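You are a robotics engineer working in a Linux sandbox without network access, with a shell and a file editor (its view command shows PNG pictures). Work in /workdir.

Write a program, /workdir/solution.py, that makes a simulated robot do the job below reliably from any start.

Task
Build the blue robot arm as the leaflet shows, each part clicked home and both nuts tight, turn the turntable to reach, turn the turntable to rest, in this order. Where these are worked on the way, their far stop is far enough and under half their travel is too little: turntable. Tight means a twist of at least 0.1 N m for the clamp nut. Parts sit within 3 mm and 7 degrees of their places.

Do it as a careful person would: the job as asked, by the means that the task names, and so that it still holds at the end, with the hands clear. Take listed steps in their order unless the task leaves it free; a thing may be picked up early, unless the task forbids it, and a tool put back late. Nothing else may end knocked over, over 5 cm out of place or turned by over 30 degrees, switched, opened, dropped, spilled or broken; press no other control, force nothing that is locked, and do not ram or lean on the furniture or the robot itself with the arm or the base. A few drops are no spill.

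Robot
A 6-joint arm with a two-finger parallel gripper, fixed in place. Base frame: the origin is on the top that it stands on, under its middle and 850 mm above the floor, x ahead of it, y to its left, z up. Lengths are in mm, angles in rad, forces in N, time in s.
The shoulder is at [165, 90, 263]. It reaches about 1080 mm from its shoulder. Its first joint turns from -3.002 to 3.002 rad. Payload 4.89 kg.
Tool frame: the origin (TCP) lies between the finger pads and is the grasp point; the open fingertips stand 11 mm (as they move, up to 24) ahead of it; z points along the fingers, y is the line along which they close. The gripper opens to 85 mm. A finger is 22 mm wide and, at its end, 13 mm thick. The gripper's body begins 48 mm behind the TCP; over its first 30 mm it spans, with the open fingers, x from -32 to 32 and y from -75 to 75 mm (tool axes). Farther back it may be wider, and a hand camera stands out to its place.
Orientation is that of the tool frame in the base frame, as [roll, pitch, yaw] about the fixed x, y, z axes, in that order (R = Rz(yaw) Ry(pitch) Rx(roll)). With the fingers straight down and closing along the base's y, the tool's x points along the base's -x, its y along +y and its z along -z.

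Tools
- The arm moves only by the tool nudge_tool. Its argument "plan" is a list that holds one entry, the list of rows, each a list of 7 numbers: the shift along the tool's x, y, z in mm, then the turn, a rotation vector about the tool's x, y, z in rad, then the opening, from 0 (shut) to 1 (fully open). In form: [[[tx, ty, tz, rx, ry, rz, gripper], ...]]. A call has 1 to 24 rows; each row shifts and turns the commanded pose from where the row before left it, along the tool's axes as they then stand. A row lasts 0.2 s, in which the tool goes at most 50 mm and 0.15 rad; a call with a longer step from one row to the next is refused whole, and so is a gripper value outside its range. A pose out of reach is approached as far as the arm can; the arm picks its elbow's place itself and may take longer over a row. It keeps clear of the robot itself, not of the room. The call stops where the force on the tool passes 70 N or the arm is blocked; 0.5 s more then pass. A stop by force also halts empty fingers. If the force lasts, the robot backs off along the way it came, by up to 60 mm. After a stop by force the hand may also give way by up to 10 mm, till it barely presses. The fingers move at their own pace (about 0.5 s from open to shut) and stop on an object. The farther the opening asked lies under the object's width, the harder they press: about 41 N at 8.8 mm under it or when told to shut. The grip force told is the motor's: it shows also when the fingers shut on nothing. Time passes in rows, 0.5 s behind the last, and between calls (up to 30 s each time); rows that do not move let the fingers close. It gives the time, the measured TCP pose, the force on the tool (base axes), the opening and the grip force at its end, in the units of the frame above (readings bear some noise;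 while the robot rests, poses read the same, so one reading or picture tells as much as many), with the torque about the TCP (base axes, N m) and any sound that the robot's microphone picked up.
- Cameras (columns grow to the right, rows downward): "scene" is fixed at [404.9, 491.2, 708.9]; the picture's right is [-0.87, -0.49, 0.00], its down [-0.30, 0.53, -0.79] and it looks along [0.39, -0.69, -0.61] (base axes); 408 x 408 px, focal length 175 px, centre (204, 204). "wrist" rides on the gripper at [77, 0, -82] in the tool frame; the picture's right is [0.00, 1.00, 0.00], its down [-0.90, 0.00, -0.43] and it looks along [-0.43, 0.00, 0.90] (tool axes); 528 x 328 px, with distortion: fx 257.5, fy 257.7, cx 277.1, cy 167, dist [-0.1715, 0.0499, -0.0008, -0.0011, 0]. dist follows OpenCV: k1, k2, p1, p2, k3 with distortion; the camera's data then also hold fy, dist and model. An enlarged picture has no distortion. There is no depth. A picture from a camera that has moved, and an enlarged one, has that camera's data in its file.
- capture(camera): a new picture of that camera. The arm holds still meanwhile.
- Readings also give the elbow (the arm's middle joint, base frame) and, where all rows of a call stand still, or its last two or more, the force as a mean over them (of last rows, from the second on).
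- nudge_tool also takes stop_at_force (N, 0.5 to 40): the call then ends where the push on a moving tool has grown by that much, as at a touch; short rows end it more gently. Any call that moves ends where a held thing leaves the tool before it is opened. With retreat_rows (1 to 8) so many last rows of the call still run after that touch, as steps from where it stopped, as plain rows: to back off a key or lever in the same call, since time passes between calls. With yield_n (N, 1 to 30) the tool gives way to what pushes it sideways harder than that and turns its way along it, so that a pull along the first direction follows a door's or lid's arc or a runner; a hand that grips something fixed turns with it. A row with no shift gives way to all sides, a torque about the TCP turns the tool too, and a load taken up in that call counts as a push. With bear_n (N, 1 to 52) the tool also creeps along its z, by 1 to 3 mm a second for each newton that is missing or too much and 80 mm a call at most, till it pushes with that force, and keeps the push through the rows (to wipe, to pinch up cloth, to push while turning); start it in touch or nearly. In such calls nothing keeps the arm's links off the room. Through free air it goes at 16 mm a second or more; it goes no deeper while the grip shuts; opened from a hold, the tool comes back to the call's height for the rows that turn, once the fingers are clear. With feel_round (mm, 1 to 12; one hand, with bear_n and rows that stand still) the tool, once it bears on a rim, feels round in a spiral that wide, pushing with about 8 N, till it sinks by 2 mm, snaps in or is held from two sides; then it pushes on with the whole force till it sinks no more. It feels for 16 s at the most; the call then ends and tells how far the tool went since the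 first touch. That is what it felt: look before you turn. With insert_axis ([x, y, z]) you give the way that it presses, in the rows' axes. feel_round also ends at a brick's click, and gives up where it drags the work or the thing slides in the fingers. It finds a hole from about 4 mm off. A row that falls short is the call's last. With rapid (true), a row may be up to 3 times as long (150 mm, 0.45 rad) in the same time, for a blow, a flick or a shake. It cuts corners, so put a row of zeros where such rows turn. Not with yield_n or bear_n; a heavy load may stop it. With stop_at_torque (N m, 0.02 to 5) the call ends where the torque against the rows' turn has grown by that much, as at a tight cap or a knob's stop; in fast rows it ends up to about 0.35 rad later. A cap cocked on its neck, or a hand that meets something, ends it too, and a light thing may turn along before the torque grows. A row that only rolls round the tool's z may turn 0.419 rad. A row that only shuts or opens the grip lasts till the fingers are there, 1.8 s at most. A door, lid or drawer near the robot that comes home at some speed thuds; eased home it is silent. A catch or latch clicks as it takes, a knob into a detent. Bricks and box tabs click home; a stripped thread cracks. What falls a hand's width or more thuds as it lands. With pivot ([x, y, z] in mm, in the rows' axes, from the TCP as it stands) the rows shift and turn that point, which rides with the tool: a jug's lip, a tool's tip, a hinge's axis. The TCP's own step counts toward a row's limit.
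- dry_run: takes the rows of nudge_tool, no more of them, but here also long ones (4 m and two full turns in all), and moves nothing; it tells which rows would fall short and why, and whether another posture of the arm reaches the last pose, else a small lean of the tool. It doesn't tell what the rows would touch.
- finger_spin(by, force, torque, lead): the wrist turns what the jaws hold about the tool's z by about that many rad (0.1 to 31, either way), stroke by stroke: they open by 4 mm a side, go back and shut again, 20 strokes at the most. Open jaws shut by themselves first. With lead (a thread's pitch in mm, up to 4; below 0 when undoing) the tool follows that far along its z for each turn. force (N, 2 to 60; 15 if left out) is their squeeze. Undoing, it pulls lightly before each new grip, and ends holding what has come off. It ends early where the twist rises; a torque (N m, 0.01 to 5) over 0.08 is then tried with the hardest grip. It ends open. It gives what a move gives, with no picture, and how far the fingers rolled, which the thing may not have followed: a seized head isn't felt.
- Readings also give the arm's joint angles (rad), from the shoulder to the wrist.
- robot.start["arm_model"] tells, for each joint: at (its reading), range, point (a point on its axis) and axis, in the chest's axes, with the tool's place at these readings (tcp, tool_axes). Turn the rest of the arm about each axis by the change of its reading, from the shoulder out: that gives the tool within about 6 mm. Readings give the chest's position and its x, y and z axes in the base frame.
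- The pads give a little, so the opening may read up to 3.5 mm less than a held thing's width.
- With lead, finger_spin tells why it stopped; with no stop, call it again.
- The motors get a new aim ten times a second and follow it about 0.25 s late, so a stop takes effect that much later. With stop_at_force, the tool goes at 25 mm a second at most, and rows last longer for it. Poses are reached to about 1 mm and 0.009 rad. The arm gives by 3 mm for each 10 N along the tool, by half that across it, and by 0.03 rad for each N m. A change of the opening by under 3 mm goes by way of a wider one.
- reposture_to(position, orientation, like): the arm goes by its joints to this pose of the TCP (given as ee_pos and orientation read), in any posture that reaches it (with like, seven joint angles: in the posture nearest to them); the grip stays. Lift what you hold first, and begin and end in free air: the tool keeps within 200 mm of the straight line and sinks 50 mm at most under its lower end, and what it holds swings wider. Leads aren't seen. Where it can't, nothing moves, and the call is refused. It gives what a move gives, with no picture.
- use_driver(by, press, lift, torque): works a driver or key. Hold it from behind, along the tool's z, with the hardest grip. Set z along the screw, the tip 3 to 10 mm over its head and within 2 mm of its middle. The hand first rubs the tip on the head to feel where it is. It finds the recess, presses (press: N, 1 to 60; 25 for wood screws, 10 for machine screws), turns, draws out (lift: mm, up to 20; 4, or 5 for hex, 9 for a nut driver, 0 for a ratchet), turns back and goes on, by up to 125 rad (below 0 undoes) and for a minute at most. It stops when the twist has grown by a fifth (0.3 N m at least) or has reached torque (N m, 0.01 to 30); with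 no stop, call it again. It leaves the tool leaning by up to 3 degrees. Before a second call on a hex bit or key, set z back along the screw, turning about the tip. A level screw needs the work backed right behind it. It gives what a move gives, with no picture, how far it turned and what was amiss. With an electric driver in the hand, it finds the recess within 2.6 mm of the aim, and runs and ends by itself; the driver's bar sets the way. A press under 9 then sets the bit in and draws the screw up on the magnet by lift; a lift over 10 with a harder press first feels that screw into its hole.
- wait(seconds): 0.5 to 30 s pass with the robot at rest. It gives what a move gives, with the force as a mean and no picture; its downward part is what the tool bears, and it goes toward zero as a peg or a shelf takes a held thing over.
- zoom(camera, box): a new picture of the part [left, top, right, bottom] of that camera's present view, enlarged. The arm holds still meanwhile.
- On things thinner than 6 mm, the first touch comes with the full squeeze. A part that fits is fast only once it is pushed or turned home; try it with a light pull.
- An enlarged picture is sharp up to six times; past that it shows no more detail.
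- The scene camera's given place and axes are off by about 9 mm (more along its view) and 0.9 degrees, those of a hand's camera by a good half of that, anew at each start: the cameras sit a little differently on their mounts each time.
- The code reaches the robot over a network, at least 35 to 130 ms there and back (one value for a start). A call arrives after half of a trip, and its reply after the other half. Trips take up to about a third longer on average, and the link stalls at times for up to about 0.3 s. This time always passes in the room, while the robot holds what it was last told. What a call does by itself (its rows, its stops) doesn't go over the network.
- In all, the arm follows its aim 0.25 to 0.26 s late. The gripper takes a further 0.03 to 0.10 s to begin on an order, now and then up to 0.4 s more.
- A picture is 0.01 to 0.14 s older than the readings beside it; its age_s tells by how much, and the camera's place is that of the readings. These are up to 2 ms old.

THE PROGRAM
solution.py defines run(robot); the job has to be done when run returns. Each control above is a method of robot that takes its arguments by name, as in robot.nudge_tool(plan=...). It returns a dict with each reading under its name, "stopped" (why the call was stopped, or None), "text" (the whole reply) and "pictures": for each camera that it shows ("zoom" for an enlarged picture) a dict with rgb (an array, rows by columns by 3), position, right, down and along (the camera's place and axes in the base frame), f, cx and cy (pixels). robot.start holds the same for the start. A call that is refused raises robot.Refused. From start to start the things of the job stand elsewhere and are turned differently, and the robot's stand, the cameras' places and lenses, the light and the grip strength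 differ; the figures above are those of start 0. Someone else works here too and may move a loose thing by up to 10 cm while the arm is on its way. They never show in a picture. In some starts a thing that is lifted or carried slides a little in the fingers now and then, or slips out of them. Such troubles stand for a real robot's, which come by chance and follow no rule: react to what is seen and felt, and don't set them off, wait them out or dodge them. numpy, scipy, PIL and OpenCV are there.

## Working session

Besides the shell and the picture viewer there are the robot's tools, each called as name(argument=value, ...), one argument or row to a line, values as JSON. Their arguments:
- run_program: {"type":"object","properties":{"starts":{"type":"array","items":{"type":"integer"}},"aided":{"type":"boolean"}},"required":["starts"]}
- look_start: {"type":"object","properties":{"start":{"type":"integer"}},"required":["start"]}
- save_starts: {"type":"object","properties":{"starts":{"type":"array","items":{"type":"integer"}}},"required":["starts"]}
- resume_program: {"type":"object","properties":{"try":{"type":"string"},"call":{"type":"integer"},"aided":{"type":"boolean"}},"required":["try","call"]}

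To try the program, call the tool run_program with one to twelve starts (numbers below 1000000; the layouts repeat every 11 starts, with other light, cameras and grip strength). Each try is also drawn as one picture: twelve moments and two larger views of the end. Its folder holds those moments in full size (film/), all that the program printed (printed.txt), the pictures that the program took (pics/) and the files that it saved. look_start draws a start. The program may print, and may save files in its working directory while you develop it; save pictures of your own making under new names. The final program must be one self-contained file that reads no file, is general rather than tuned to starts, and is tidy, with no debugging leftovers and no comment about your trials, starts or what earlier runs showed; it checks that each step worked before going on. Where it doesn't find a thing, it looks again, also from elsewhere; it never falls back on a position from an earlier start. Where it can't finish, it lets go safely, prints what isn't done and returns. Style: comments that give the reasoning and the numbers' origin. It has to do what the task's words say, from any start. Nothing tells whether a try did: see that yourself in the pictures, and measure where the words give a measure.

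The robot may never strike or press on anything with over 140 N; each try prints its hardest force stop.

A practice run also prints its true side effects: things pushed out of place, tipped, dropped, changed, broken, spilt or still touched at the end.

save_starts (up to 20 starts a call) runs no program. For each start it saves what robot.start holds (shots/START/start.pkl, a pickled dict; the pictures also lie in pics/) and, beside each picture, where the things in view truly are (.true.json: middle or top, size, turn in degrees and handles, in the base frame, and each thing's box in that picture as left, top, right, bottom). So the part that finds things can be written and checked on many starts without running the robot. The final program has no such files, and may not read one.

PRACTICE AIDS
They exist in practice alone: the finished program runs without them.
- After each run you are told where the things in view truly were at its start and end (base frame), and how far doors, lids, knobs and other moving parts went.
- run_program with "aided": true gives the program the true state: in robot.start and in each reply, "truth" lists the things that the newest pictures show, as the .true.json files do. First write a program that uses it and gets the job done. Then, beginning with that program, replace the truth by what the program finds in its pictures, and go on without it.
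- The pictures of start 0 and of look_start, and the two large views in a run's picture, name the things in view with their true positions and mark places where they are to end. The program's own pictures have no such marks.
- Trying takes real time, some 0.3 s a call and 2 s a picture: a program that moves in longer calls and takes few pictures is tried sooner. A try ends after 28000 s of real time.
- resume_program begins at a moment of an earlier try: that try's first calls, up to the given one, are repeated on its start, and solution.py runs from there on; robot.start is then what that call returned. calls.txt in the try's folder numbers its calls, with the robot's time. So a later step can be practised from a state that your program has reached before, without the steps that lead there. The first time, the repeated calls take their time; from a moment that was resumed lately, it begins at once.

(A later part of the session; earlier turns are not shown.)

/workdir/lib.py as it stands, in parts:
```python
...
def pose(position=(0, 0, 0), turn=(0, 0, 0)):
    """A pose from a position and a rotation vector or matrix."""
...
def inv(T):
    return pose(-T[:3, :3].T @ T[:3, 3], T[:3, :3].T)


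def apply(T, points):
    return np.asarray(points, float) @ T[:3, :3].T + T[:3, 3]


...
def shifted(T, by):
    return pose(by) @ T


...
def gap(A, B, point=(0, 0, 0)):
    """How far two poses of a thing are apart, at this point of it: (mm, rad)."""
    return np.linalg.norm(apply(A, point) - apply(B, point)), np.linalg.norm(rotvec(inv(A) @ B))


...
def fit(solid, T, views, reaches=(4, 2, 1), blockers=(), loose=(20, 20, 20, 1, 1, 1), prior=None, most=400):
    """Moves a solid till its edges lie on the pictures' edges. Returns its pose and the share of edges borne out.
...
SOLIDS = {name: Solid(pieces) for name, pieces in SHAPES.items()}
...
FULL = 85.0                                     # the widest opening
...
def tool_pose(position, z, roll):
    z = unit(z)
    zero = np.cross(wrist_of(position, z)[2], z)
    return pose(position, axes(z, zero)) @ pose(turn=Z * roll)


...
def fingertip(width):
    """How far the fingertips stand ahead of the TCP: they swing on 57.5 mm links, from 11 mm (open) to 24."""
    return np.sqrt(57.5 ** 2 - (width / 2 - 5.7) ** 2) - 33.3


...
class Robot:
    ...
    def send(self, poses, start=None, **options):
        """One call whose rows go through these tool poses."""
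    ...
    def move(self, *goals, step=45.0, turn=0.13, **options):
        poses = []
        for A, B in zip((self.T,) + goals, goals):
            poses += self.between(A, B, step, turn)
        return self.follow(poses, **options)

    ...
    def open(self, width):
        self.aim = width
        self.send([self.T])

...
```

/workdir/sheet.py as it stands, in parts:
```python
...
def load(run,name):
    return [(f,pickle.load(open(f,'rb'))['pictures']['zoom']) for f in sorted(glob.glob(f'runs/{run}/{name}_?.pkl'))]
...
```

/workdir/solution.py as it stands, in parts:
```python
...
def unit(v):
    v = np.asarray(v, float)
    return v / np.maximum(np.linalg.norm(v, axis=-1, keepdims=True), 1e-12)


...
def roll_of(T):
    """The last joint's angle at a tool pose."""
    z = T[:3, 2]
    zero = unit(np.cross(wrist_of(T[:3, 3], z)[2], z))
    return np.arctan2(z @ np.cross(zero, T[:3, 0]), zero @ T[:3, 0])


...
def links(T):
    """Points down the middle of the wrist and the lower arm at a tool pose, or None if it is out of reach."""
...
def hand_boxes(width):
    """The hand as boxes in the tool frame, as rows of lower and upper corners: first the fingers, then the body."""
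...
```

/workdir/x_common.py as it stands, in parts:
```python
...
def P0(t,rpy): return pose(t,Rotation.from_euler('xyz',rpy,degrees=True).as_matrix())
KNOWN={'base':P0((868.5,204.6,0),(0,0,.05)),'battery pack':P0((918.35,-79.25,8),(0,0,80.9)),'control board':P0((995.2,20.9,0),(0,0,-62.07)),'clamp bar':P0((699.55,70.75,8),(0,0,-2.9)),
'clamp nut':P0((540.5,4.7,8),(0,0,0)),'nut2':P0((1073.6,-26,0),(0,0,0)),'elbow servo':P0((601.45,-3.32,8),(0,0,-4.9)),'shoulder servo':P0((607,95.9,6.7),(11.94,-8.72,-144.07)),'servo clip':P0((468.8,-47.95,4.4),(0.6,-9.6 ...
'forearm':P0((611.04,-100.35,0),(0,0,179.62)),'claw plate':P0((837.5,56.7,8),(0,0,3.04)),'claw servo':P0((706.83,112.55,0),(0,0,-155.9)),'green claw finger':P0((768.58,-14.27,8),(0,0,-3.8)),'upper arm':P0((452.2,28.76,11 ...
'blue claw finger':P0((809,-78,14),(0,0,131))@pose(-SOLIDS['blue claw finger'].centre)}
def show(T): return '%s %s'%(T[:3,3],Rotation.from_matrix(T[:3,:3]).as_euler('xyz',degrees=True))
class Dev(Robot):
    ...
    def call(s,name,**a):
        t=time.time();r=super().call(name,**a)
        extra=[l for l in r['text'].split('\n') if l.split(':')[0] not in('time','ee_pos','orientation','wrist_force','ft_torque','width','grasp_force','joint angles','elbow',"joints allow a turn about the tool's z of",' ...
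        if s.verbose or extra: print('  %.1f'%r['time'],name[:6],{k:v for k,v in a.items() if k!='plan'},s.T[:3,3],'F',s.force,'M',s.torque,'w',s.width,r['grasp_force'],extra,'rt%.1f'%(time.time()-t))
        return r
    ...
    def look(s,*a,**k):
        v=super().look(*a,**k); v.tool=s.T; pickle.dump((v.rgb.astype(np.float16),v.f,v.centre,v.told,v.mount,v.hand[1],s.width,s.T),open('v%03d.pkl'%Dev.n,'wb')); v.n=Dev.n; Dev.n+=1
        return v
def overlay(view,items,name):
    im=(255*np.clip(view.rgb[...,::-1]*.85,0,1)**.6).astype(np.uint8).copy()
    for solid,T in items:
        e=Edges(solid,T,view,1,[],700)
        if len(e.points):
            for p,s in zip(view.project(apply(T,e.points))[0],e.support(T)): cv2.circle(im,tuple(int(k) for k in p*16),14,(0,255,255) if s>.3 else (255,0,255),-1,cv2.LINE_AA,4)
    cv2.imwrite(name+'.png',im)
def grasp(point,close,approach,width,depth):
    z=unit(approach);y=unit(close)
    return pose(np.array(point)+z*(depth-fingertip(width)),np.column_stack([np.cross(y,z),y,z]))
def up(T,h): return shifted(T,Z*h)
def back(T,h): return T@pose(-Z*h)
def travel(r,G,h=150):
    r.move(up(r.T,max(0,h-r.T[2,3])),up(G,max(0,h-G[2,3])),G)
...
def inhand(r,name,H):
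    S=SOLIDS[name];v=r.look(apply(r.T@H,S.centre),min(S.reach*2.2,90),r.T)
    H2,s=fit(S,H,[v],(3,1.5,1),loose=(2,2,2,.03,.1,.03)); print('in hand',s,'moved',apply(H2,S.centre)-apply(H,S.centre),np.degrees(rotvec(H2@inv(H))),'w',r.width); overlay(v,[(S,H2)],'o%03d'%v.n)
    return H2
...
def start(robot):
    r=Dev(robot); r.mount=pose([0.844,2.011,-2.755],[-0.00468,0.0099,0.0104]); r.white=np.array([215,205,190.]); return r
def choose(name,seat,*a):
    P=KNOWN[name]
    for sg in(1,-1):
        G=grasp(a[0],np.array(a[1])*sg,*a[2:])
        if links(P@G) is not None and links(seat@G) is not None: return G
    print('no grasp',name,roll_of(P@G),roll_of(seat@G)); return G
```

```bash
cd /workdir && cat src/e_arm.py x_common.py x1.py mk.sh
```

```text
# ---------------------------------------------------------------- the robot
# Link lengths and ranges are those of robot.start["arm_model"]; the hand's sizes are those given for it.

FIRST_AXIS = np.array([60.0, 0.0, 263.0])       # where the first joint's axis meets the shoulder's
UPPER, LOWER, SIDE, WRIST, TOOL = 425.0, 392.0, 134.0, 100.0, 242.0
STRETCH = UPPER + LOWER - 5                     # the elbow stays a little bent, or it moves badly
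ROLL = 2.97                                     # the last joint ends at 3.05
FULL = 85.0                                     # the widest opening
CAMERA = pose((77.0, 0.0, -81.3), axes((-0.43, 0.0, 0.903), Y))


def wrist_of(position, z):
    """For a TCP and a tool axis: the wrist's middle, and the arm plane's outward and sideways directions."""
    middle = position - TOOL * z
    d = middle - FIRST_AXIS
    turn = heading(d) - np.arcsin(min(1.0, SIDE / np.hypot(d[0], d[1])))
    return middle, level(turn), level(turn + np.pi / 2)


def roll_of(T):
    """The last joint's angle at a tool pose."""
    z = T[:3, 2]
    zero = unit(np.cross(wrist_of(T[:3, 3], z)[2], z))
    return np.arctan2(z @ np.cross(zero, T[:3, 0]), zero @ T[:3, 0])


def tool_pose(position, z, roll):
    z = unit(z)
    zero = np.cross(wrist_of(position, z)[2], z)
    return pose(position, axes(z, zero)) @ pose(turn=Z * roll)


def links(T):
    """Points down the middle of the wrist and the lower arm at a tool pose, or None if it is out of reach."""
    z = T[:3, 2]
    middle, outward, sideways = wrist_of(T[:3, 3], z)
    link = middle - WRIST * unit(np.cross(z, sideways))
    r, h = (link - FIRST_AXIS) @ outward, link[2] - FIRST_AXIS[2]
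    d = np.hypot(r, h)
    if not 200 < d < STRETCH or r < 120 or abs(z @ sideways) > 0.93 or abs(roll_of(T)) > ROLL:
        return None
    lean = np.arctan2(r, h) - np.arccos((UPPER ** 2 + d ** 2 - LOWER ** 2) / (2 * UPPER * d))
    elbow = FIRST_AXIS + UPPER * (np.sin(lean) * outward + np.cos(lean) * Z)
    end = link - SIDE * sideways
    return np.array([T[:3, 3] - 150 * z, middle, link, end, 0.7 * end + 0.3 * elbow, 0.4 * end + 0.6 * elbow])


def fingertip(width):
    """How far the fingertips stand ahead of the TCP: they swing on 57.5 mm links, from 11 mm (open) to 24."""
    return np.sqrt(57.5 ** 2 - (width / 2 - 5.7) ** 2) - 33.3


def hand_boxes(width):
    """The hand as boxes in the tool frame, as rows of lower and upper corners: first the fingers, then the body."""
    tip, w = fingertip(width), width / 2
    half = [[-11, w, tip - 38, 11, w + 7, tip],                       # pad
            [-8, w + 7, tip - 38, 8, w + 13.5, tip - 1],              # finger
            [-14, w + 2, tip - 58, 14, w + 17, tip - 33],             # its joint
            [-9, w + 15, tip - 60, 9, w + 33, tip - 42],              # its heel
            [-20, 5, -85, 20, w + 10, tip - 52],                      # its link
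            [-14, 55, -95, 14, 77, -32]]                              # the outer coupler
    other = [[a, -e, c, d, -b, f] for a, b, c, d, e, f in half]
    body = [[-32, -75, -100, 32, 75, -48], [-45, -45, -160, 45, 45, -70], [-65, -20, -150, -40, 20, -85],
            [40, -20, -125, 105, 20, -68]]                            # the last is the camera on its bracket
    return np.array([b for pair in zip(half, other) for b in pair] + body, float).reshape(-1, 2, 3)


def hand_solid(width):
    """The fingers, as far as they hide things from the hand's camera."""
    return Solid([box(*b.T, "hand") for b in hand_boxes(width)[:10]], spacing=50)


class Stuck(Exception):
    """A step did not work out; the message says what was seen or felt."""


class Robot:
    """The robot's calls, in terms of poses."""

    def __init__(self, robot):
        self.robot = robot
        self.aim = FULL                   # the opening that is asked for
        self.mount = np.eye(4)            # the camera's true pose in its told one
        self.white = np.full(3, 200.0)    # how the white bench reads in the hand's camera
        self.heard = []
        self.note(robot.start)
        self.lens = robot.start["pictures"]["wrist"]

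    def note(self, reply):
        self.reply = reply
        self.T = pose(reply["ee_pos"], Rotation.from_euler("xyz", reply["orientation"]).as_matrix())
        self.width = reply["width"]
        self.force = np.array(reply["wrist_force"], float)
        self.torque = np.array(reply["ft_torque"], float)
        self.stopped = reply["stopped"]
        return reply

    def call(self, name, **arguments):
        return self.note(getattr(self.robot, name)(**arguments))

    def send(self, poses, start=None, **options):
        """One call whose rows go through these tool poses."""
        rows, last = [], self.T if start is None else start
        for T in poses:
            step = inv(last) @ T
            rows.append([*map(float, step[:3, 3]), *map(float, rotvec(step)), float(np.clip(self.aim / FULL, 0, 1))])
            last = T
        return self.call("nudge_tool", plan=[rows], **options)

    @staticmethod
    def between(A, B, step=45.0, turn=0.13):
        """Poses from A to B: straight for the TCP, and rolling the way that the last joint allows."""
        far, tilt = np.linalg.norm(B[:3, 3] - A[:3, 3]), angle(A[:3, 2], B[:3, 2])
        first, last = roll_of(A), roll_of(B)
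        count = max(1, int(max(far / step, np.hypot(tilt, last - first) / turn)))
        while True:
            poses = [tool_pose(A[:3, 3] + t * (B[:3, 3] - A[:3, 3]), A[:3, 2] + t * (B[:3, 2] - A[:3, 2]),
                               first + t * (last - first)) for t in np.arange(1, count + 1) / count]
            gaps = np.array([gap(P, Q) for P, Q in zip([A] + poses, poses)])
            if np.all(gaps <= (step, turn)):
                return poses
            count += 1

    def follow(self, poses, **options):
        """Goes through the poses; tells whether it got to the end without a stop."""
        for i in range(0, len(poses), 24):
            self.send(poses[i:i + 24], **options)
            if self.stopped:
                return False
        return True

    def move(self, *goals, step=45.0, turn=0.13, **options):
        poses = []
        for A, B in zip((self.T,) + goals, goals):
            poses += self.between(A, B, step, turn)
        return self.follow(poses, **options)

    def settle(self, goal, point=(0, 0, 0), within=(0.3, 0.004)):
        """A pose is reached to about 1 mm only, but it is read to 0.1 mm: corrects till this point is on it."""
        for _ in range(5):
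            if np.all(np.less(gap(self.T, goal, point), within)):
                break
            if not self.move(goal):
                break
        return gap(self.T, goal, point)

    def open(self, width):
        self.aim = width
        self.send([self.T])

    def look(self, point, size, frame=np.eye(4)):
        """An enlarged picture about size mm high with this point in its middle, as far as the camera sees it."""
        lens = self.lens
        local = apply(inv(self.T @ CAMERA @ self.mount), point)
        flat = local[:2] / local[2]
        r2 = min(flat @ flat, 1.5)
        middle = np.array([lens["cx"], lens["cy"]]) + lens["f"] * flat * (1 + lens["dist"][0] * r2 + lens["dist"][1] * r2 ** 2)
        whole = np.array(lens["rgb"].shape[1::-1], float)
        half = whole / 2 * np.clip(size * lens["f"] / local[2] / whole[1], 1 / 6, 1)
        middle = np.clip(middle, half, whole - half)
        picture = self.robot.zoom(camera="wrist", box=[float(v) for v in (*(middle - half), *(middle + half))])
        view = View(picture["pictures"]["zoom"], self.mount, self.white, frame)
        view.hand = hand_solid(self.width), inv(frame) @ self.T
        return view


import time,pickle
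np.set_printoptions(suppress=True,precision=2,linewidth=200)
def P0(t,rpy): return pose(t,Rotation.from_euler('xyz',rpy,degrees=True).as_matrix())
KNOWN={'base':P0((868.5,204.6,0),(0,0,.05)),'battery pack':P0((918.35,-79.25,8),(0,0,80.9)),'control board':P0((995.2,20.9,0),(0,0,-62.07)),'clamp bar':P0((699.55,70.75,8),(0,0,-2.9)),
'clamp nut':P0((540.5,4.7,8),(0,0,0)),'nut2':P0((1073.6,-26,0),(0,0,0)),'elbow servo':P0((601.45,-3.32,8),(0,0,-4.9)),'shoulder servo':P0((607,95.9,6.7),(11.94,-8.72,-144.07)),'servo clip':P0((468.8,-47.95,4.4),(0.6,-9.64,8.76)),
'forearm':P0((611.04,-100.35,0),(0,0,179.62)),'claw plate':P0((837.5,56.7,8),(0,0,3.04)),'claw servo':P0((706.83,112.55,0),(0,0,-155.9)),'green claw finger':P0((768.58,-14.27,8),(0,0,-3.8)),'upper arm':P0((452.2,28.76,11.74),(89.92,-.25,153.07)),
'blue claw finger':P0((809,-78,14),(0,0,131))@pose(-SOLIDS['blue claw finger'].centre)}
def show(T): return '%s %s'%(T[:3,3],Rotation.from_matrix(T[:3,:3]).as_euler('xyz',degrees=True))
class Dev(Robot):
    n=0
    def call(s,name,**a):
        t=time.time();r=super().call(name,**a)
        extra=[l for l in r['text'].split('\n') if l.split(':')[0] not in('time','ee_pos','orientation','wrist_force','ft_torque','width','grasp_force','joint angles','elbow',"joints allow a turn about the tool's z of",'chest position','chest axes')]
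        if s.verbose or extra: print('  %.1f'%r['time'],name[:6],{k:v for k,v in a.items() if k!='plan'},s.T[:3,3],'F',s.force,'M',s.torque,'w',s.width,r['grasp_force'],extra,'rt%.1f'%(time.time()-t))
        return r
    verbose=False
    def look(s,*a,**k):
        v=super().look(*a,**k); v.tool=s.T; pickle.dump((v.rgb.astype(np.float16),v.f,v.centre,v.told,v.mount,v.hand[1],s.width,s.T),open('v%03d.pkl'%Dev.n,'wb')); v.n=Dev.n; Dev.n+=1
        return v
def overlay(view,items,name):
    im=(255*np.clip(view.rgb[...,::-1]*.85,0,1)**.6).astype(np.uint8).copy()
    for solid,T in items:
        e=Edges(solid,T,view,1,[],700)
        if len(e.points):
            for p,s in zip(view.project(apply(T,e.points))[0],e.support(T)): cv2.circle(im,tuple(int(k) for k in p*16),14,(0,255,255) if s>.3 else (255,0,255),-1,cv2.LINE_AA,4)
    cv2.imwrite(name+'.png',im)
def grasp(point,close,approach,width,depth):
    z=unit(approach);y=unit(close)
    return pose(np.array(point)+z*(depth-fingertip(width)),np.column_stack([np.cross(y,z),y,z]))
def up(T,h): return shifted(T,Z*h)
def back(T,h): return T@pose(-Z*h)
def travel(r,G,h=150):
    r.move(up(r.T,max(0,h-r.T[2,3])),up(G,max(0,h-G[2,3])),G)
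def pick(r,name,G,width,P=None,h=150):
    P=KNOWN[name] if P is None else P
    r.aim=min(FULL,width+16); travel(r,back(P@G,90),h); r.settle(back(P@G,90),within=(1,.01))
    v=r.look(apply(P,SOLIDS[name].centre),SOLIDS[name].reach*2.2); P2,s=fit(SOLIDS[name],P,[v],(3,1.5,1),loose=(5,5,.5,.03,.03,.2)); print(name,'seen',show(P2),s,'cam',show(inv(r.T)@v.told))
    r.move(back(P2@G,12)); print('settle',r.settle(back(P2@G,12))); r.move(P2@G,stop_at_force=8); print('settle',r.settle(P2@G))
    r.open(0); print('gripped',r.width,r.reply['grasp_force'],r.force); H=inv(r.T)@P2
    r.move(up(r.T,40),step=20)
    return inhand(r,name,H)
def inhand(r,name,H):
    S=SOLIDS[name];v=r.look(apply(r.T@H,S.centre),min(S.reach*2.2,90),r.T)
    H2,s=fit(S,H,[v],(3,1.5,1),loose=(2,2,2,.03,.1,.03)); print('in hand',s,'moved',apply(H2,S.centre)-apply(H,S.centre),np.degrees(rotvec(H2@inv(H))),'w',r.width); overlay(v,[(S,H2)],'o%03d'%v.n)
    return H2
def place(r,name,H,seat,drop,h=150,push=20,width=None):
    G=seat@inv(H); travel(r,up(G,drop+15),h); H=inhand(r,name,H); G=seat@inv(H)
    r.move(up(G,drop+3)); print('settle',r.settle(up(G,drop+3),H[:3,3]))
    r.verbose=True
    for f in(5,8,8,8,8):
        r.move(shifted(r.T,-Z*((r.T@H)[2,3]-seat[2,3]+5)),step=3,stop_at_force=f); print('   rel',show(inv(seat)@r.T@H))
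        if 'click' in r.reply['text'] or r.force[2]>push: break
    r.open(r.width+10); r.move(up(r.T,25),step=10); r.verbose=False
    r.move(up(r.T,50)); S=SOLIDS[name]
    v=r.look(apply(seat,S.centre),S.reach*2.4);T,s=fit(S,seat,[v],(3,1.5,1),loose=(2,2,2,.1,.1,.1)); print('seated',s,show(inv(seat)@T)); overlay(v,[(S,T)],'o%03d'%v.n)
    return T
def start(robot):
    r=Dev(robot); r.mount=pose([0.844,2.011,-2.755],[-0.00468,0.0099,0.0104]); r.white=np.array([215,205,190.]); return r
def choose(name,seat,*a):
    P=KNOWN[name]
    for sg in(1,-1):
        G=grasp(a[0],np.array(a[1])*sg,*a[2:])
        if links(P@G) is not None and links(seat@G) is not None: return G
    print('no grasp',name,roll_of(P@G),roll_of(seat@G)); return G
def run(robot):
    r=start(robot); B=KNOWN['base']; S=SOLIDS['turntable']
    G=tool_pose(np.array([860,205,150.]),-Z,0.); r.move(G); print('arr',r.T[:3,3]-G[:3,3],rotvec(r.T@inv(G))*1000)
    cmd=np.zeros(3);p0=None
    for d in [(0,0,0)]*2+[(.5,0,0)]*4+[(-.5,0,0)]*4+[(0,.5,0)]*3+[(0,-.5,0)]*3+[(0,0,-.5)]*3+[(0,0,.5)]*3+[(0,0,-5)]*3+[(0,0,15),(10,0,0),(-10,0,0),(0,10,0),(0,-10,0)]:
        r.send([shifted(r.T,d)]); cmd+=d
        v=r.look((869,210,75),100); C=v.told@inv(CAMERA); T,s=fit(S,B,[v],(2,1),loose=(3,3,.01,.0001,.0001,.0001))
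        if p0 is None: p0=r.T
        print(cmd,'ee',r.T[:3,3]-p0[:3,3]-cmd,(rotvec(r.T@inv(p0))*1000).round(1),'cam',C[:3,3]-p0[:3,3]-cmd,(rotvec(C@inv(p0))*1000).round(1),'obj',T[:2,3]-B[:2,3])
#!/bin/bash
# lib.py = all modules; solution.py = lib + given main
cd /workdir; cat src/*.py > lib.py
if [ -n "$1" ]; then cat lib.py "$@" > solution.py; else cp lib.py solution.py; fi
```

View /workdir/start0/pics/000_wrist.png

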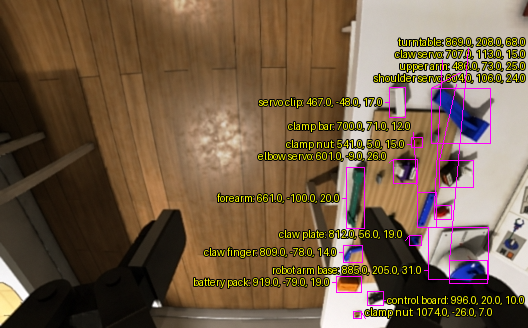

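```bash
cd /workdir && ls runs runs/005_start0 | head -60; cat runs/008_start0/calls.txt | tail -30; python3 - <<E
import json
d=json.load(open('shots/0/pics/000_scene.true.json'))
print(json.dumps(d)[:3000])
E
```

```text
runs:
002_start1
003_start0
004_start0
005_start0
006_start0
007_start0
008_start0
009_start0

runs/005_start0:
L00.pkl
L00_zoom.png
L01.pkl
L01_zoom.png
L02.pkl
L02_zoom.png
L03.pkl
L03_zoom.png
L04.pkl
L04_zoom.png
L10.pkl
L10_zoom.png
L11.pkl
L11_zoom.png
L12.pkl
L12_zoom.png
L13.pkl
L13_zoom.png
L14.pkl
L14_zoom.png
L20.pkl
L20_zoom.png
L21.pkl
L21_zoom.png
L22.pkl
L22_zoom.png
L23.pkl
L23_zoom.png
L24.pkl
L24_zoom.png
calls.txt
film
film.png
pics
printed.txt
solution.py
112 122.6 s nudge_tool
113 123.4 s nudge_tool
114 124.3 s nudge_tool
115 125.1 s nudge_tool
116 126.4 s nudge_tool
117 127.3 s nudge_tool
118 128.1 s nudge_tool
119 128.9 s nudge_tool
120 129.8 s nudge_tool
121 130.6 s nudge_tool
122 131.6 s nudge_tool
123 132.7 s nudge_tool
124 132.8 s zoom
125 135.4 s nudge_tool
126 135.6 s zoom
127 136.6 s nudge_tool
128 137.4 s nudge_tool
129 138.2 s nudge_tool
130 139.2 s nudge_tool
131 140.1 s nudge_tool
132 140.9 s nudge_tool
133 143.4 s nudge_tool
134 144.8 s nudge_tool
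135 146.3 s nudge_tool
136 147.3 s nudge_tool
137 148.6 s nudge_tool
138 149.6 s nudge_tool
139 150.9 s nudge_tool
140 151.9 s nudge_tool
141 152.0 s zoom
{"time_s": 0.0, "things": [{"name": "robot arm base", "centre": [885.0, 205.0, 31.0], "size": [232.0, 132.0, 62.0], "yaw": 0.0, "tilt": 0, "foot_top_z": [0.0, 62.0], "box": [115, 243, 173, 287]}, {"name": "clamp bar", "centre": [700.0, 71.0, 12.0], "size": [86.0, 16.0, 8.0], "yaw": -3.0, "tilt": 0, "foot_top_z": [8.0, 16.0], "box": [186, 251, 203, 262]}, {"name": "control board", "centre": [996.0, 20.0, 10.0], "size": [56.0, 36.0, 20.0], "yaw": -62.0, "tilt": 0, "foot_top_z": [0.0, 20.0], "box": [149, 223, 158, 232]}, {"name": "battery pack", "centre": [919.0, -79.0, 19.0], "size": [52.0, 30.0, 22.0], "yaw": 81.0, "tilt": 0, "foot_top_z": [8.0, 30.0], "box": [170, 216, 180, 225]}, {"name": "shoulder servo", "centre": [604.0, 106.0, 24.0], "size": [54.0, 51.0, 38.0], "yaw": -144.0, "tilt": 14, "foot_top_z": [-3.0, 52.0], "box": [203, 263, 216, 277]}, {"name": "clamp nut", "centre": [1074.0, -26.0, 7.0], "size": [17.0, 17.0, 13.0], "yaw": -64.0, "tilt": 0, "foot_top_z": [0.0, 13.0]}, {"name": "clamp nut", "centre": [541.0, 5.0, 15.0], "size": [17.0, 17.0, 13.0], "yaw": 59.0, "tilt": 0, "foot_top_z": [8.0, 21.0]}, {"name": "upper arm", "centre": [486.0, 73.0, 25.0], "size": [44.0, 40.0, 109.0], "yaw": 153.0, "tilt": 90, "foot_top_z": [5.0, 45.0], "box": [224, 269, 251, 288]}, {"name": "elbow servo", "centre": [601.0, -9.0, 26.0], "size": [46.0, 43.0, 35.0], "yaw": -5.0, "tilt": 0, "foot_top_z": [8.0, 43.0], "box": [216, 245, 226, 257]}, {"name": "servo clip", "centre": [467.0, -48.0, 17.0], "size": [48.0, 14.0, 26.0], "yaw": 9.0, "tilt": 10, "foot_top_z": [0.0, 35.0], "box": [245, 252, 257, 261]}, {"name": "forearm", "centre":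 [661.0, -100.0, 20.0], "size": [124.0, 14.0, 39.0], "yaw": 179.0, "tilt": 0, "foot_top_z": [0.0, 39.0], "box": [207, 227, 229, 242]}, {"name": "claw plate", "centre": [812.0, 56.0, 19.0], "size": [76.0, 50.0, 22.0], "yaw": 3.0, "tilt": 0, "foot_top_z": [8.0, 30.0], "box": [169, 239, 185, 251]}, {"name": "claw servo", "centre": [707.0, 113.0, 15.0], "size": [12.0, 32.0, 30.0], "yaw": -156.0, "tilt": 0, "foot_top_z": [0.0, 30.0]}, {"name": "claw finger", "centre": [809.0, -78.0, 14.0], "size": [66.0, 26.0, 12.0], "yaw": 131.0, "tilt": 0, "foot_top_z": [8.0, 20.0], "box": [189, 223, 194, 233]}, {"name": "claw finger", "centre": [744.0, -17.0, 14.0], "size": [66.0, 26.0, 12.0], "yaw": -4.0, "tilt": 0, "foot_top_z": [8.0, 20.0], "box": [189, 236, 201, 244]}, {"name": "turntable", "centre": [869.0, 208.0, 68.0], "handles": [[903.0, 221.0, 79.0]], "moves": "turns", "axis": [0.0, 0.0, 1.0], "pivot": [869.0, 205.0, 63.0], "now": 0.0, "shut_open": [0.0, 120.0], "box": [132, 246, 156, 266]}]}
```

```bash
cd /workdir && cat > x1.py <<'E'
SEAT={'battery pack':('base',(98.2,31.9,9)),'control board':('base',(98,-22,15.5)),'shoulder servo':('base',(0,8.2,68.5)),'clamp bar':('base',(0,16.1,88.4)),
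'clamp nut':('base',(-34,16.1,96.3)),'nut2':('base',(34,16.1,96.3)),'upper arm':('shoulder servo',(-10,-27.85,20.8)),'elbow servo':('upper arm',(-11.5,13.7,101.1)),'servo clip':('upper arm',(-11.5,21,96)),
'forearm':('elbow servo',(-7.95,-24.25,17.5)),'claw plate':('forearm',(-101,0,21.8)),'claw servo':('claw plate',(-26.05,0,4.4)),'green claw finger':('claw plate',(-53.05,-12,4.4)),'blue claw finger':('claw plate',(-53.05,12,4.4))}
SOLIDS['nut2']=SOLIDS['clamp nut']
def seat_of(n): return KNOWN['base'] if n=='base' else seat_of(SEAT[n][0])@pose(SEAT[n][1])
def tilt(a): return np.array([np.sin(a),0,-np.cos(a)])
def pick2(r,name,G,width,h=150,room=12):
    P=KNOWN[name]
    r.aim=min(FULL,width+room); travel(r,back(P@G,70),h)
    v=r.look(apply(P,SOLIDS[name].centre),SOLIDS[name].reach*2.2); P2,s=fit(SOLIDS[name],P,[v],(3,1.5,1),loose=(5,5,.5,.03,.03,.2)); print(name,'seen',show(P2),s); overlay(v,[(SOLIDS[name],P2)],'o%03d'%v.n)
    r.move(back(P2@G,12)); r.move(P2@G,stop_at_force=8); print('at grip',gap(r.T,P2@G),r.stopped)
    r.open(0); print('gripped',r.width,r.reply['grasp_force'],r.force); H=inv(r.T)@P2
    r.move(up(r.T,40),step=20)
    return inhand(r,name,H)
def press(r,H,seat,n,feel=None,rows=3):
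    o=dict(bear_n=n,insert_axis=[float(a) for a in r.T[:3,:3].T@-seat[:3,2]])
    if feel: o['feel_round']=feel
    r.send([r.T]*rows,**o); print('   rel',show(inv(seat)@r.T@H))
def place2(r,name,H,drop,h=150,forces=(10,20,30),feel=2,release=True):
    seat=seat_of(name); G=seat@inv(H); travel(r,up(G,drop+15),h); H=inhand(r,name,H); G=seat@inv(H)
    r.move(up(G,drop+2)); print('   rel',show(inv(seat)@r.T@H))
    r.verbose=True
    r.move(shifted(r.T,-Z*((r.T@H)[2,3]-seat[2,3]+1)),step=3,stop_at_force=4); print('   rel',show(inv(seat)@r.T@H))
    for f in forces:
        if 'snap' in r.reply['text']: break
        press(r,H,seat,f,feel)
    r.verbose=False
    if release: return leave(r,name)
def leave(r,name):
    seat=seat_of(name);r.verbose=True
    r.open(r.width+8); r.move(back(r.T,25),step=10); r.verbose=False
    r.move(back(r.T,30)); S=SOLIDS[name]
    v=r.look(apply(seat,S.centre),S.reach*2.4);T,s=fit(S,seat,[v],(3,1.5,1),loose=(2,2,2,.1,.1,.1)); print('seated',s,show(inv(seat)@T)); overlay(v,[(S,T)],'o%03d'%v.n)
def run(robot):
    r=start(robot)
    for name,a,drop,fs in [('battery pack',((0,0,21.7),Y,tilt(.2),29.7,9),9,(10,20,30,40)),('control board',((0,0,9.5),Y,tilt(.25),35.8,5),7,(10,20,30)),
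                   ('shoulder servo',((14,0,20.2),Y,-Z,36.7,8.5),10,(10,20,30)),('clamp bar',((-15,0,7.8),Y,-Z,15.9,6),15,(8,))]:
        G=choose(name,seat_of(name),*a); H=pick2(r,name,G,a[3],room=8 if name=='clamp bar' else 12); place2(r,name,H,drop,forces=fs)
    name='clamp nut'; G=inv(KNOWN[name])@tool_pose(KNOWN[name][:3,3]+Z*(12.8-8+fingertip(16.7)),-Z,0)
    H=pick2(r,name,G,16.7); place2(r,name,H,7,forces=(),release=False)
    r.verbose=True
    for i in range(3):
        r.call('finger_spin',by=31,force=15,torque=0.2,lead=0.8); print(r.reply['text'])
        if i==0: v=r.look(seat_of(name)[:3,3]+Z*6,50); overlay(v,[],'nut%d'%i)
        if r.stopped or 'twist' in r.reply['text']: break
    leave(r,name)
E
./mk.sh x_common.py x1.py
```

```text
(no output)
```

run_program(
  starts=[0],
  aided=true,
)

```text
start 0: the program ran to its end; ended at 266 s after 82 calls; force stops 0; side effects: none; picture: runs/010_start0/film.png
truly, at the start (base frame, mm): robot arm base middle [885.0, 205.0, 31.0], turned 0.0 degrees; clamp bar middle [700.0, 71.0, 12.0], turned -3.0 degrees; control board middle [996.0, 20.0, 10.0], turned -62.0 degrees; battery pack middle [919.0, -79.0, 19.0], turned 81.0 degrees; shoulder servo middle [604.0, 106.0, 24.0], turned -144.0 degrees; clamp nut middle [1074.0, -26.0, 7.0], turned -64.0 degrees; clamp nut middle [541.0, 5.0, 15.0], turned 59.0 degrees; upper arm middle [486.0, 73.0, 25.0], turned 153.0 degrees; elbow servo middle [601.0, -9.0, 26.0], turned -5.0 degrees; servo clip middle [467.0, -48.0, 17.0], turned 9.0 degrees; forearm middle [661.0, -100.0, 20.0], turned 179.0 degrees; claw plate middle [812.0, 56.0, 19.0], turned 3.0 degrees; claw servo middle [707.0, 113.0, 15.0], turned -156.0 degrees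; claw finger middle [809.0, -78.0, 14.0], turned 131.0 degrees; claw finger middle [744.0, -17.0, 14.0], turned -4.0 degrees; turntable middle [869.0, 208.0, 68.0], turned to 0.0 degrees (shut 0.0, open 120.0)
truly, at the end (base frame, mm): robot arm base middle [884.0, 205.0, 31.0], turned 0.0 degrees; clamp bar middle [868.0, 221.0, 93.0], turned -1.0 degrees; control board middle [967.0, 183.0, 26.0], turned 0.0 degrees; battery pack middle [967.0, 237.0, 22.0], turned -1.0 degrees; shoulder servo middle [868.0, 206.0, 88.0], turned 0.0 degrees; clamp nut middle [1074.0, -26.0, 7.0], turned -64.0 degrees; clamp nut middle [834.0, 221.0, 104.0], turned 22.0 degrees; upper arm middle [486.0, 73.0, 25.0], turned 153.0 degrees; elbow servo middle [601.0, -10.0, 26.0], turned -5.0 degrees; servo clip middle [467.0, -48.0, 17.0], turned 9.0 degrees; forearm middle [661.0, -100.0, 20.0], turned 179.0 degrees; claw plate middle [812.0, 56.0, 19.0], turned 3.0 degrees; claw servo middle [707.0, 113.0, 15.0], turned -156.0 degrees; claw finger middle [809.0, -78.0, 14.0], turned 131.0 degrees; claw finger middle [744.0, -17.0, 14.0], turned -4.0 degrees; turntable middle [868.0, 208.0, 68.0], turned to 0.1 degrees (shut 0.0, open 120.0)
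truly, parts that move: turntable turns from 0 (shut) to 120 (open) degrees: 0 at the start, 0 to 1.5 on the way, 0.1 at the end
uch as was asked; the commanded pose now lies on the row's line, as far along as the tool got"] rt1.2
   rel [ 0.3  -0.78  4.38] [-0.14  0.05 -0.11]
  173.9 finger {'by': 31, 'force': 15, 'torque': 0.2, 'lead': 0.8} [834.5 220.9 127.4] F [ 0.3  0.3 -0.1] M [-0.01 -0.01 -0.04] w 25.5 0.1 ['mean force: [-0.02, -0.03, -0.13]', 'fingers rolled: 17.977', 'strokes: 7'] rt42.6
time: 173.9
ee_pos: [834.5, 220.9, 127.4]
orientation: [3.135, -0.003, 0.597]
wrist_force: [0.3, 0.3, -0.1]
mean force: [-0.02, -0.03, -0.13]
ft_torque: [-0.01, -0.01, -0.04]
width: 25.5
grasp_force: 0.1
joint angles: [0.112, 0.902, 0.0, 1.082, 1.991, 1.576, 2.656]
elbow: [389.2, 42.0, 523.6]
chest position: [-0.1, -0.1, 262.9]
chest axes: [[1.0, 0.0, 0.0], [0.0, 1.0, 0.0], [0.0, 0.0, 1.0]]
fingers rolled: 17.977
strokes: 7
  241.4 finger {'by': 31, 'force': 15, 'torque': 0.2, 'lead': 0.8} [834.9 221.2 125.3] F [ 0.4 -0.7  0.3] M [0.   0.   0.05] w 25.5 0.0 ['mean force: [0.1, -0.02, 0.15]', 'fingers rolled: 18.85', 'strokes: 7'] rt49.3
time: 241.4
ee_pos: [834.9, 221.2, 125.3]
orientation: [3.133, 0.01, 0.588]
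wrist_force: [0.4, -0.7, 0.3]
mean force: [0.1, -0.02, 0.15]
ft_torque: [0.0, 0.0, 0.05]
width: 25.5
grasp_force: 0.0
joint angles: [0.115, 0.913, 0.0, 1.063, 1.972, 1.583, 2.669]
elbow: [391.4, 48.1, 526.5]
chest position: [-0.1, -0.1, 262.9]
chest axes: [[1.0, 0.0, 0.0], [0.0, 1.0, 0.0], [0.0, 0.0, 1.0]]
fingers rolled: 18.85
strokes: 7
  262.8 finger {'by': 31, 'force': 15, 'torque': 0.2, 'lead': 0.8} [834.6 220.7 125.4] F [ 0.  -0.5 -0.6] M [-0.02  0.02  0.  ] w 25.5 0.0 ['mean force: [-0.01, -0.23, 0.22]', 'fingers rolled: 1.501', 'strokes: 3', 'stopped: the twist at the wrist rose to the torque asked for'] rt16.3
time: 262.8
ee_pos: [834.6, 220.7, 125.4]
orientation: [-3.135, 0.007, -3.053]
wrist_force: [0.0, -0.5, -0.6]
mean force: [-0.01, -0.23, 0.22]
ft_torque: [-0.02, 0.02, 0.0]
width: 25.5
grasp_force: 0.0
joint angles: [0.113, 0.906, 0.0, 1.082, 1.995, 1.578, 0.023]
elbow: [390.7, 46.0, 526.9]
chest position: [-0.1, -0.1, 262.9]
chest axes: [[1.0, 0.0, 0.0], [0.0, 1.0, 0.0], [0.0, 0.0, 1.0]]
fingers rolled: 1.501
strokes: 3
stopped: the twist at the wrist rose to the torque asked for
  263.8 nudge_ {} [834.6 220.7 125.4] F [-0.6  0.1  0.3] M [-0.01  0.04 -0.01] w 33.6 0.1 ['mean force: [-0.13, 0.01, -0.32]'] rt1.1
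  265.1 nudge_ {} [834.  220.2 150.6] F [0.6 0.  0.5] M [-0.01  0.02 -0.02] w 33.6 0.0 [] rt0.7
seated 0.33463866274721676 [-0.14 -0.13 -0.55] [1.97 0.8  0.57]
```

```bash
cd /workdir && cut -c1-520 runs/010_start0/printed.txt | head -70
```

```text
battery pack seen [918.62 -78.99   7.41] [ 0.22  0.58 81.02] 0.6655364297249419
at grip (np.float64(1.6512372998307785), np.float64(0.006256097715372894)) None
  7.6 nudge_ {} [919.9 -81.7  43.3] F [ 0.   0.2 -0.1] M [-0.02 -0.04  0.01] w 30.1 40.6 ['mean force: [-0.09, -0.08, 0.64]'] rt0.8
gripped 30.1 40.6 [ 0.   0.2 -0.1]
in hand 0.5880454159234175 moved [-0.71 -1.52  0.74] [ 0.23 -2.35  0.05] w 30.1
in hand 0.5478729543322106 moved [ 0.58 -0.82  0.66] [ 0.08  1.1  -0.06] w 30.1
   rel [-0.5  -0.19 10.01] [-0.25  0.31 -0.03]
  15.4 nudge_ {'stop_at_force': 4} [964.5 236.9  54.6] F [1.6 1.6 0.3] M [ 0.1  -0.24  0.  ] w 30.1 40.5 ["stopped in row 3: the force on the tool changed by as much as was asked; the commanded pose now lies on the row's line, as far along as the tool got"] rt0.9
   rel [ 0.41 -0.46  8.32] [-0.19  0.14 -0.02]
  21.2 nudge_ {'bear_n': 10, 'insert_axis': [0.17902957342582412, -0.0015669215266861727, 0.9838424450062604], 'feel_round': 2} [965.  237.1  45.8] F [-1.6 -1.5  1. ] M [ 0.08 -0.03 -0.05] w 30.1 41.1 ['mean force: [1.95, 0.83, 6.32]', 'the tool went since the first touch: [0.4, 0.2, -5.5]', 'heard: snap', 'stopped in row 3: it sank and bears again, or is held from two sides; the commanded pose is now the measured one'] rt4.0
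   rel [ 0.41 -0.39 -0.51] [-0.37  0.89 -0.63]
  22.2 nudge_ {} [965.  237.2  45.7] F [ 0.2 -0.5  0. ] M [0.02 0.01 0.02] w 38.1 0.0 ['mean force: [-0.08, -0.03, 0.04]'] rt1.1
  23.4 nudge_ {} [960.3 236.8  69.8] F [-0.5  0.6 -0.8] M [0.01 0.   0.02] w 38.1 0.1 [] rt0.6
seated 0.5889342454986275 [ 1.13 -0.18  0.12] [-0.18  1.7  -0.64]
control board seen [994.94  21.09  -0.04] [ -0.33   0.31 -62.13] 0.3595343242545522
at grip (np.float64(0.7538719334847003), np.float64(0.005969126617056076)) None
  31.8 nudge_ {} [992.8  24.5  27.2] F [ 0.6 -0.2  0.3] M [0.01 0.01 0.  ] w 35.9 40.8 ['mean force: [0.1, 0.14, -0.06]'] rt0.9
gripped 35.9 40.8 [ 0.6 -0.2  0.3]
in hand 0.3861897806673905 moved [-0.72 -1.03  0.11] [-0.14 -0.31  0.11] w 35.9
in hand 0.6128654165745064 moved [1.49 0.11 1.18] [-0.02  0.15 -0.07] w 35.9
   rel [-1.16 -1.26  8.34] [ 0.11 -0.14 -0.12]
  39.5 nudge_ {'stop_at_force': 4} [962.4 182.5  44.9] F [0.4 0.9 0. ] M [ 0.02 -0.02 -0.02] w 35.9 40.7 ["stopped in row 4: the force on the tool changed by as much as was asked; the commanded pose now lies on the row's line, as far along as the tool got"] rt1.3
   rel [-0.36 -0.65  0.74] [ 0.11 -0.14  0.07]
  41.4 nudge_ {'bear_n': 10, 'insert_axis': [0.25030957884256927, 0.0034782770370909424, 0.9681596027146088], 'feel_round': 2} [962.8 182.7  42.6] F [ 0.  -0.8  1.3] M [ 0.02  0.03 -0.01] w 35.9 40.8 ['mean force: [-0.03, 0.72, 6.68]', 'the tool went since the first touch: [0.5, 0.4, -0.7]', 'heard: snap', 'stopped in row 3: it sank and bears again, or is held from two sides; the commanded pose is now the measured one'] rt2.0
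   rel [-0.02 -0.65 -1.57] [-0.28 -0.02 -0.03]
  42.5 nudge_ {} [962.8 182.7  42.6] F [-0.9 -0.8 -0.1] M [-0.03 -0.02  0.01] w 43.6 0.1 ['mean force: [-0.05, -0.32, 0.49]'] rt0.6
  43.7 nudge_ {} [956.6 184.4  66.8] F [-0.7  0.1  0.1] M [-0.04  0.06  0.02] w 43.6 0.0 [] rt0.6
seated 0.5782744748816504 [-0.54 -0.15  0.38] [ 0.24  0.5  -0.09]
shoulder servo seen [606.92  96.54   6.7 ] [  10.71   -8.44 -143.89] 0.6257838855128488
at grip (np.float64(0.6614962726023024), np.float64(0.008051634159305612)) None
  54.0 nudge_ {} [596.1  96.2  43.1] F [-0.3  1.1  0.5] M [-0.01 -0.01  0.01] w 38.1 40.3 ['mean force: [0.28, -0.14, -0.03]'] rt1.2
gripped 38.1 40.3 [-0.3  1.1  0.5]
in hand 0.5722012830254746 moved [ 0.48 -0.37 -0.03] [-1.18  0.55  0.19] w 38.1
in hand 0.5692690070239329 moved [ 0.5  -0.09  0.13] [ 0.6  -0.82 -0.2 ] w 38.1
   rel [ 0.07 -0.47 11.32] [ 0.09 -0.   -0.17]
  63.6 nudge_ {'stop_at_force': 4} [883.4 212.9 103.6] F [ 0.5  0.9 -1.6] M [-0.08 -0.07  0.03] w 38.1 40.4 ['heard: snap', "stopped in row 5: the force on the tool changed by as much as was asked; the commanded pose now lies on the row's line, as far along as the tool got"] rt1.7
   rel [-0.3  -1.03 -0.09] [-0.13 -0.06 -0.12]
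  64.9 nudge_ {} [883.5 212.9 104. ] F [-0.6 -1.   0.8] M [0.02 0.04 0.02] w 46.1 0.1 ['mean force: [0.33, 0.28, -0.13]'] rt0.8
  66.2 nudge_ {} [883.9 214.  130. ] F [ 0.1 -0.4 -0.7] M [-0.01  0.03  0.  ] w 46.1 0.0 [] rt0.9
seated 0.550155208078411 [-0.17 -0.57  0.35] [-0.12 -0.6  -0.03]
clamp bar seen [699.31  70.27   7.97] [-0.03  0.45 -2.93] 0.9219787051955859
at grip (np.float64(1.2181199991668719), np.float64(0.0034632643845654166)) None
  73.2 nudge_ {} [684.6  70.7  35.2] F [-0.3  0.8  0.6] M [0.03 0.   0.  ] w 16.0 40.7 ['mean force: [-0.05, 0.1, 0.01]'] rt1.4
gripped 16.0 40.7 [-0.3  0.8  0.6]
in hand 0.6549816444938483 moved [-1.08 -0.65  1.47] [ 0.27 -1.31  0.04] w 16.0
in hand 0.6782960697729559 moved [ 0.22 -0.35 -0.36] [ 0.04  0.37 -0.24] w 16.0
   rel [-0.92 -0.52 16.2 ] [-0.05  0.03  0.32]
  80.2 nudge_ {'stop_at_force': 4} [852.8 220.4 116.5] F [-0.2  0.2 -0.3] M [-0.01 -0.1   0.02] w 16.0 40.9 ["stopped in row 6: the force on the tool changed by as much as was asked; the commanded pose now lies on the row's line, as far along as the tool got"] rt2.3
   rel [-0.26 -0.76 -0.37] [ 0.07 -0.09  0.32]
  97.5 nudge_ {'bear_n': 8, 'insert_axis': [-0.015999317342071415, -0.008591448029626586, 0.9998350908351548], 'feel_round': 2} [852.4 220.2 116. ] F [1.4 1.8 8.6] M [0.01 0.09 0.05] w 16.0 40.3 ['mean force: [-0.59, -0.4, 7.23]', 'the tool went since the first touch: [-0.7, -0.2, -0.2]'] rt16.8
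   rel [-0.86 -0.8  -0.98] [-0.04  0.31  1.13]
  98.9 nudge_ {} [852.4 220.3 115.9] F [-0.2 -0.7 -0.1] M [0.03 0.01 0.  ] w 24.0 0.1 ['mean force: [0.29, 0.19, 0.38]'] rt1.5
  100.2 nudge_ {} [852.3 219.8 136.3] F [ 0.9  0.2 -0.2] M [ 0.02 -0.01  0.03] w 24.0 0.0 [] rt0.6
seated 0.5364730323949577 [-1.89 -0.76  1.27] [-1.09  0.65  0.42]
clamp nut seen [540.24   4.8    8.09] [0.4  0.68 0.61] 0.43694247331497765
at grip (np.float64(0.31673178740587593), np.float64(0.0059775181161490065)) None
  108.2 nudge_ {} [540.3   5.   36.8] F [-0.1  0.2  1.3] M [-0.02  0.03  0.01] w 16.2 40.9 ['mean force: [-0.39, -0.1, 0.32]'] rt0.9
gripped 16.2 40.9 [-0.1  0.2  1.3]
in hand 0.21795174959230193 moved [-0.37 -0.04  0.5 ] [0.11 0.33 0.15] w 16.2
in hand 0.37851095008632624 moved [-0.17 -0.15  0.72] [ 0.12 -0.27  0.17] w 16.2
   rel [ 0.8  -0.78  8.98] [-0.14  0.05 -0.11]
  115.2 nudge_ {'stop_at_force': 4} [834.  220.6 130.6] F [0.  0.8 0.4] M [0.02 0.   0.02] w 16.2 40.9 ["stopped in row 3: the force on the tool changed by as much as was asked; the commanded pose now lies on the row's line, as far along as the tool got"] rt1.2
   rel [ 0.3  -0.78  4.38] [-0.14  0.05 -0.11]
  173.9 finger {'by': 31, 'force': 15, 'torque': 0.2, 'lead': 0.8} [834.5 220.9 127.4] F [ 0.3  0.3 -0.1] M [-0.01 -0.01 -0.04] w 25.5 0.1 ['mean force: [-0.02, -0.03, -0.13]', 'fingers rolled: 17.977', 'strokes: 7'] rt42.6
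time: 173.9
ee_pos: [834.5, 220.9, 127.4]
orientation: [3.135, -0.003, 0.597]
wrist_force: [0.3, 0.3, -0.1]
mean force: [-0.02, -0.03, -0.13]
ft_torque: [-0.01, -0.01, -0.04]
```

```bash
cd /workdir && python3 - <<'E'
s=open('x1.py').read()
i=s.index('def run(robot)')
open('x_common.py','a').write(s[:i])
E
cat > x1.py <<'E'
def run(robot):
    r=start(robot); r.aim=r.width
    # far nut: fetch
    name='nut2'; P=KNOWN[name]; z=tilt(.75); G=inv(P)@grasp(P[:3,3]+Z*8.3,Y,z,16.7,7)
    print(links(P@G) is not None,roll_of(P@G))
    H=pick2(r,name,G,16.7); Q=P0((960,-60,0),(0,0,0)); Q=P0((541,5,8),(0,0,0)); G=Q@inv(H)
    travel(r,up(G,10)); r.verbose=True; r.move(up(G,-2),stop_at_force=4); r.open(28); r.verbose=False; r.move(back(r.T,30))
    KNOWN[name]=Q; G=inv(Q)@tool_pose(Q[:3,3]+Z*(12.8-8+fingertip(16.7)),-Z,0)
    H=pick2(r,name,G,16.7); place2(r,name,H,7,forces=(),release=False)
    r.verbose=True
    for i in range(4):
        r.call('finger_spin',by=31,force=8,torque=0.25,lead=0.8)
        if r.stopped or 'twist' in r.reply['text']: break
    leave(r,name)
    name='upper arm'; z=unit([0,-1,-1]); G=grasp((-11.5,8,99),X,z,39.8,12)
    if G[2,0]>0: G=grasp((-11.5,8,99),-X,z,39.8,12)
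    print(G,roll_of(KNOWN[name]@G),roll_of(seat_of(name)@G),links(KNOWN[name]@G),links(seat_of(name)@G))
    H=pick2(r,name,G,39.8,h=220); place2(r,name,H,18,h=260,forces=(10,20,30))
E
./mk.sh x_common.py x1.py; python3 - <<'E'
exec(open('/workdir/solution.py').read())
name='upper arm'; z=unit([0,-1,-1]); G=grasp((-11.5,8,99),X,z,39.8,12)
if G[2,0]>0: G=grasp((-11.5,8,99),-X,z,39.8,12)
print(G,roll_of(KNOWN[name]@G),roll_of(seat_of(name)@G),links(KNOWN[name]@G),links(seat_of(name)@G))
name='nut2'; P=KNOWN[name]; z=tilt(.75); G=inv(P)@grasp(P[:3,3]+Z*8.3,Y,z,16.7,7)
print(links(P@G) is not None,roll_of(P@G))
for w in (16.7,29):
  b=hand_boxes(w); print(min(apply(P@G,list(itertools.product(*bb.T)))[:,2].min() for bb in b))
E
tail -1 runs/010_start0/calls.txt
```

```text
[[  0.     1.     0.   -11.5 ]
 [  0.71   0.    -0.71  15.37]
 [ -0.71   0.    -0.71 106.37]
 [  0.     0.     0.     1.  ]] -0.6859323487460066 1.9642897085086504 [[559.06 212.56 133.42]
 [588.74 270.35 198.56]
 [507.66 250.07 253.48]
 [540.17 120.08 253.48]
 [477.88 104.5  352.01]
 [415.6   88.92 450.53]] [[846.91 306.36 301.73]
 [846.85 371.42 366.79]
 [754.52 344.23 393.9 ]
 [792.38 215.68 393.9 ]
 [681.15 182.93 413.51]
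 [569.92 150.17 433.12]]
True -0.14111869054628173
-4.31984844237342
-3.868920602040685
82 266.2 s zoom
```

```bash
cd /workdir && sed -i 's/z=tilt(.75); G=inv(P)@grasp(P\[:3,3\]+Z\*8.3,Y,z,16.7,7)/z=tilt(.55); G=inv(P)@grasp(P[:3,3]+Z*8.3,Y,z,16.7,1.5)/' x1.py && ./mk.sh x_common.py x1.py; python3 - <<'E'
exec(open('/workdir/solution.py').read())
name='nut2'; P=KNOWN[name]; z=tilt(.55); G=inv(P)@grasp(P[:3,3]+Z*8.3,Y,z,16.7,1.5)
print(links(P@G) is not None,roll_of(P@G),links(back(P@G,70)) is not None,links(up(P@G,110)) is not None)
for w in (16.7,29):
  b=hand_boxes(w); print(min(apply(P@G,list(itertools.product(*bb.T)))[:,2].min() for bb in b))
E
```

```text
True -0.15676830514939882 True True
1.2716536986734894
1.7970505687320433
```

resume_program(
  try="010_start0",
  call=82,
  aided=true,
)

```text
start 0: the program crashed; ended at 146 s after 0 calls; force stops 0; side effects: none; picture: runs/011_start0/film.png
truly, at the start (base frame, mm): robot arm base middle [885.0, 205.0, 31.0], turned 0.0 degrees; clamp bar middle [700.0, 71.0, 12.0], turned -3.0 degrees; control board middle [996.0, 20.0, 10.0], turned -62.0 degrees; battery pack middle [919.0, -79.0, 19.0], turned 81.0 degrees; shoulder servo middle [604.0, 106.0, 24.0], turned -144.0 degrees; clamp nut middle [1074.0, -26.0, 7.0], turned -64.0 degrees; clamp nut middle [541.0, 5.0, 15.0], turned 59.0 degrees; upper arm middle [486.0, 73.0, 25.0], turned 153.0 degrees; elbow servo middle [601.0, -9.0, 26.0], turned -5.0 degrees; servo clip middle [467.0, -48.0, 17.0], turned 9.0 degrees; forearm middle [661.0, -100.0, 20.0], turned 179.0 degrees; claw plate middle [812.0, 56.0, 19.0], turned 3.0 degrees; claw servo middle [707.0, 113.0, 15.0], turned -156.0 degrees; claw finger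 middle [809.0, -78.0, 14.0], turned 131.0 degrees; claw finger middle [744.0, -17.0, 14.0], turned -4.0 degrees; turntable middle [869.0, 208.0, 68.0], turned to 0.0 degrees (shut 0.0, open 120.0)
truly, at the end (base frame, mm): robot arm base middle [885.0, 205.0, 31.0], turned 0.0 degrees; clamp bar middle [700.0, 71.0, 12.0], turned -3.0 degrees; control board middle [964.0, 180.0, 26.0], turned -1.0 degrees; battery pack middle [967.0, 237.0, 21.0], turned 1.0 degrees; shoulder servo middle [611.0, 101.0, 25.0], turned -146.0 degrees; clamp nut middle [1074.0, -26.0, 7.0], turned -64.0 degrees; clamp nut middle [825.0, 253.0, 19.0], turned 124.0 degrees; upper arm middle [486.0, 73.0, 25.0], turned 153.0 degrees; elbow servo middle [602.0, -9.0, 26.0], turned -5.0 degrees; servo clip middle [467.0, -48.0, 17.0], turned 9.0 degrees; forearm middle [661.0, -100.0, 20.0], turned 179.0 degrees; claw plate middle [812.0, 56.0, 19.0], turned 3.0 degrees; claw finger middle [809.0, -78.0, 14.0], turned 131.0 degrees; claw finger middle [744.0, -17.0, 14.0], turned -4.0 degrees; turntable middle [869.0, 208.0, 68.0], turned to 0.0 degrees (shut 0.0, open 120.0); robot arm leaflet middle [642.0, 400.0, 133.0], turned -4.0 degrees
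truly, parts that move: turntable turns from 0 (shut) to 120 (open) degrees: 0 at the start, 0 to 0 on the way, 0 at the end
Traceback (most recent call last):
  File "solution.py", line 804, in run
    r=start(robot); r.aim=r.width
  File "solution.py", line 763, in start
    r=Dev(robot); r.mount=pose([0.844,2.011,-2.755],[-0.00468,0.0099,0.0104]); r.white=np.array([215,205,190.]); return r
  File "solution.py", line 626, in __init__
    self.lens = robot.start["pictures"]["wrist"]
                ~~~~~~~~~~~~~~~~~~~~~~~^^^^^^^^^
KeyError: 'wrist'
```

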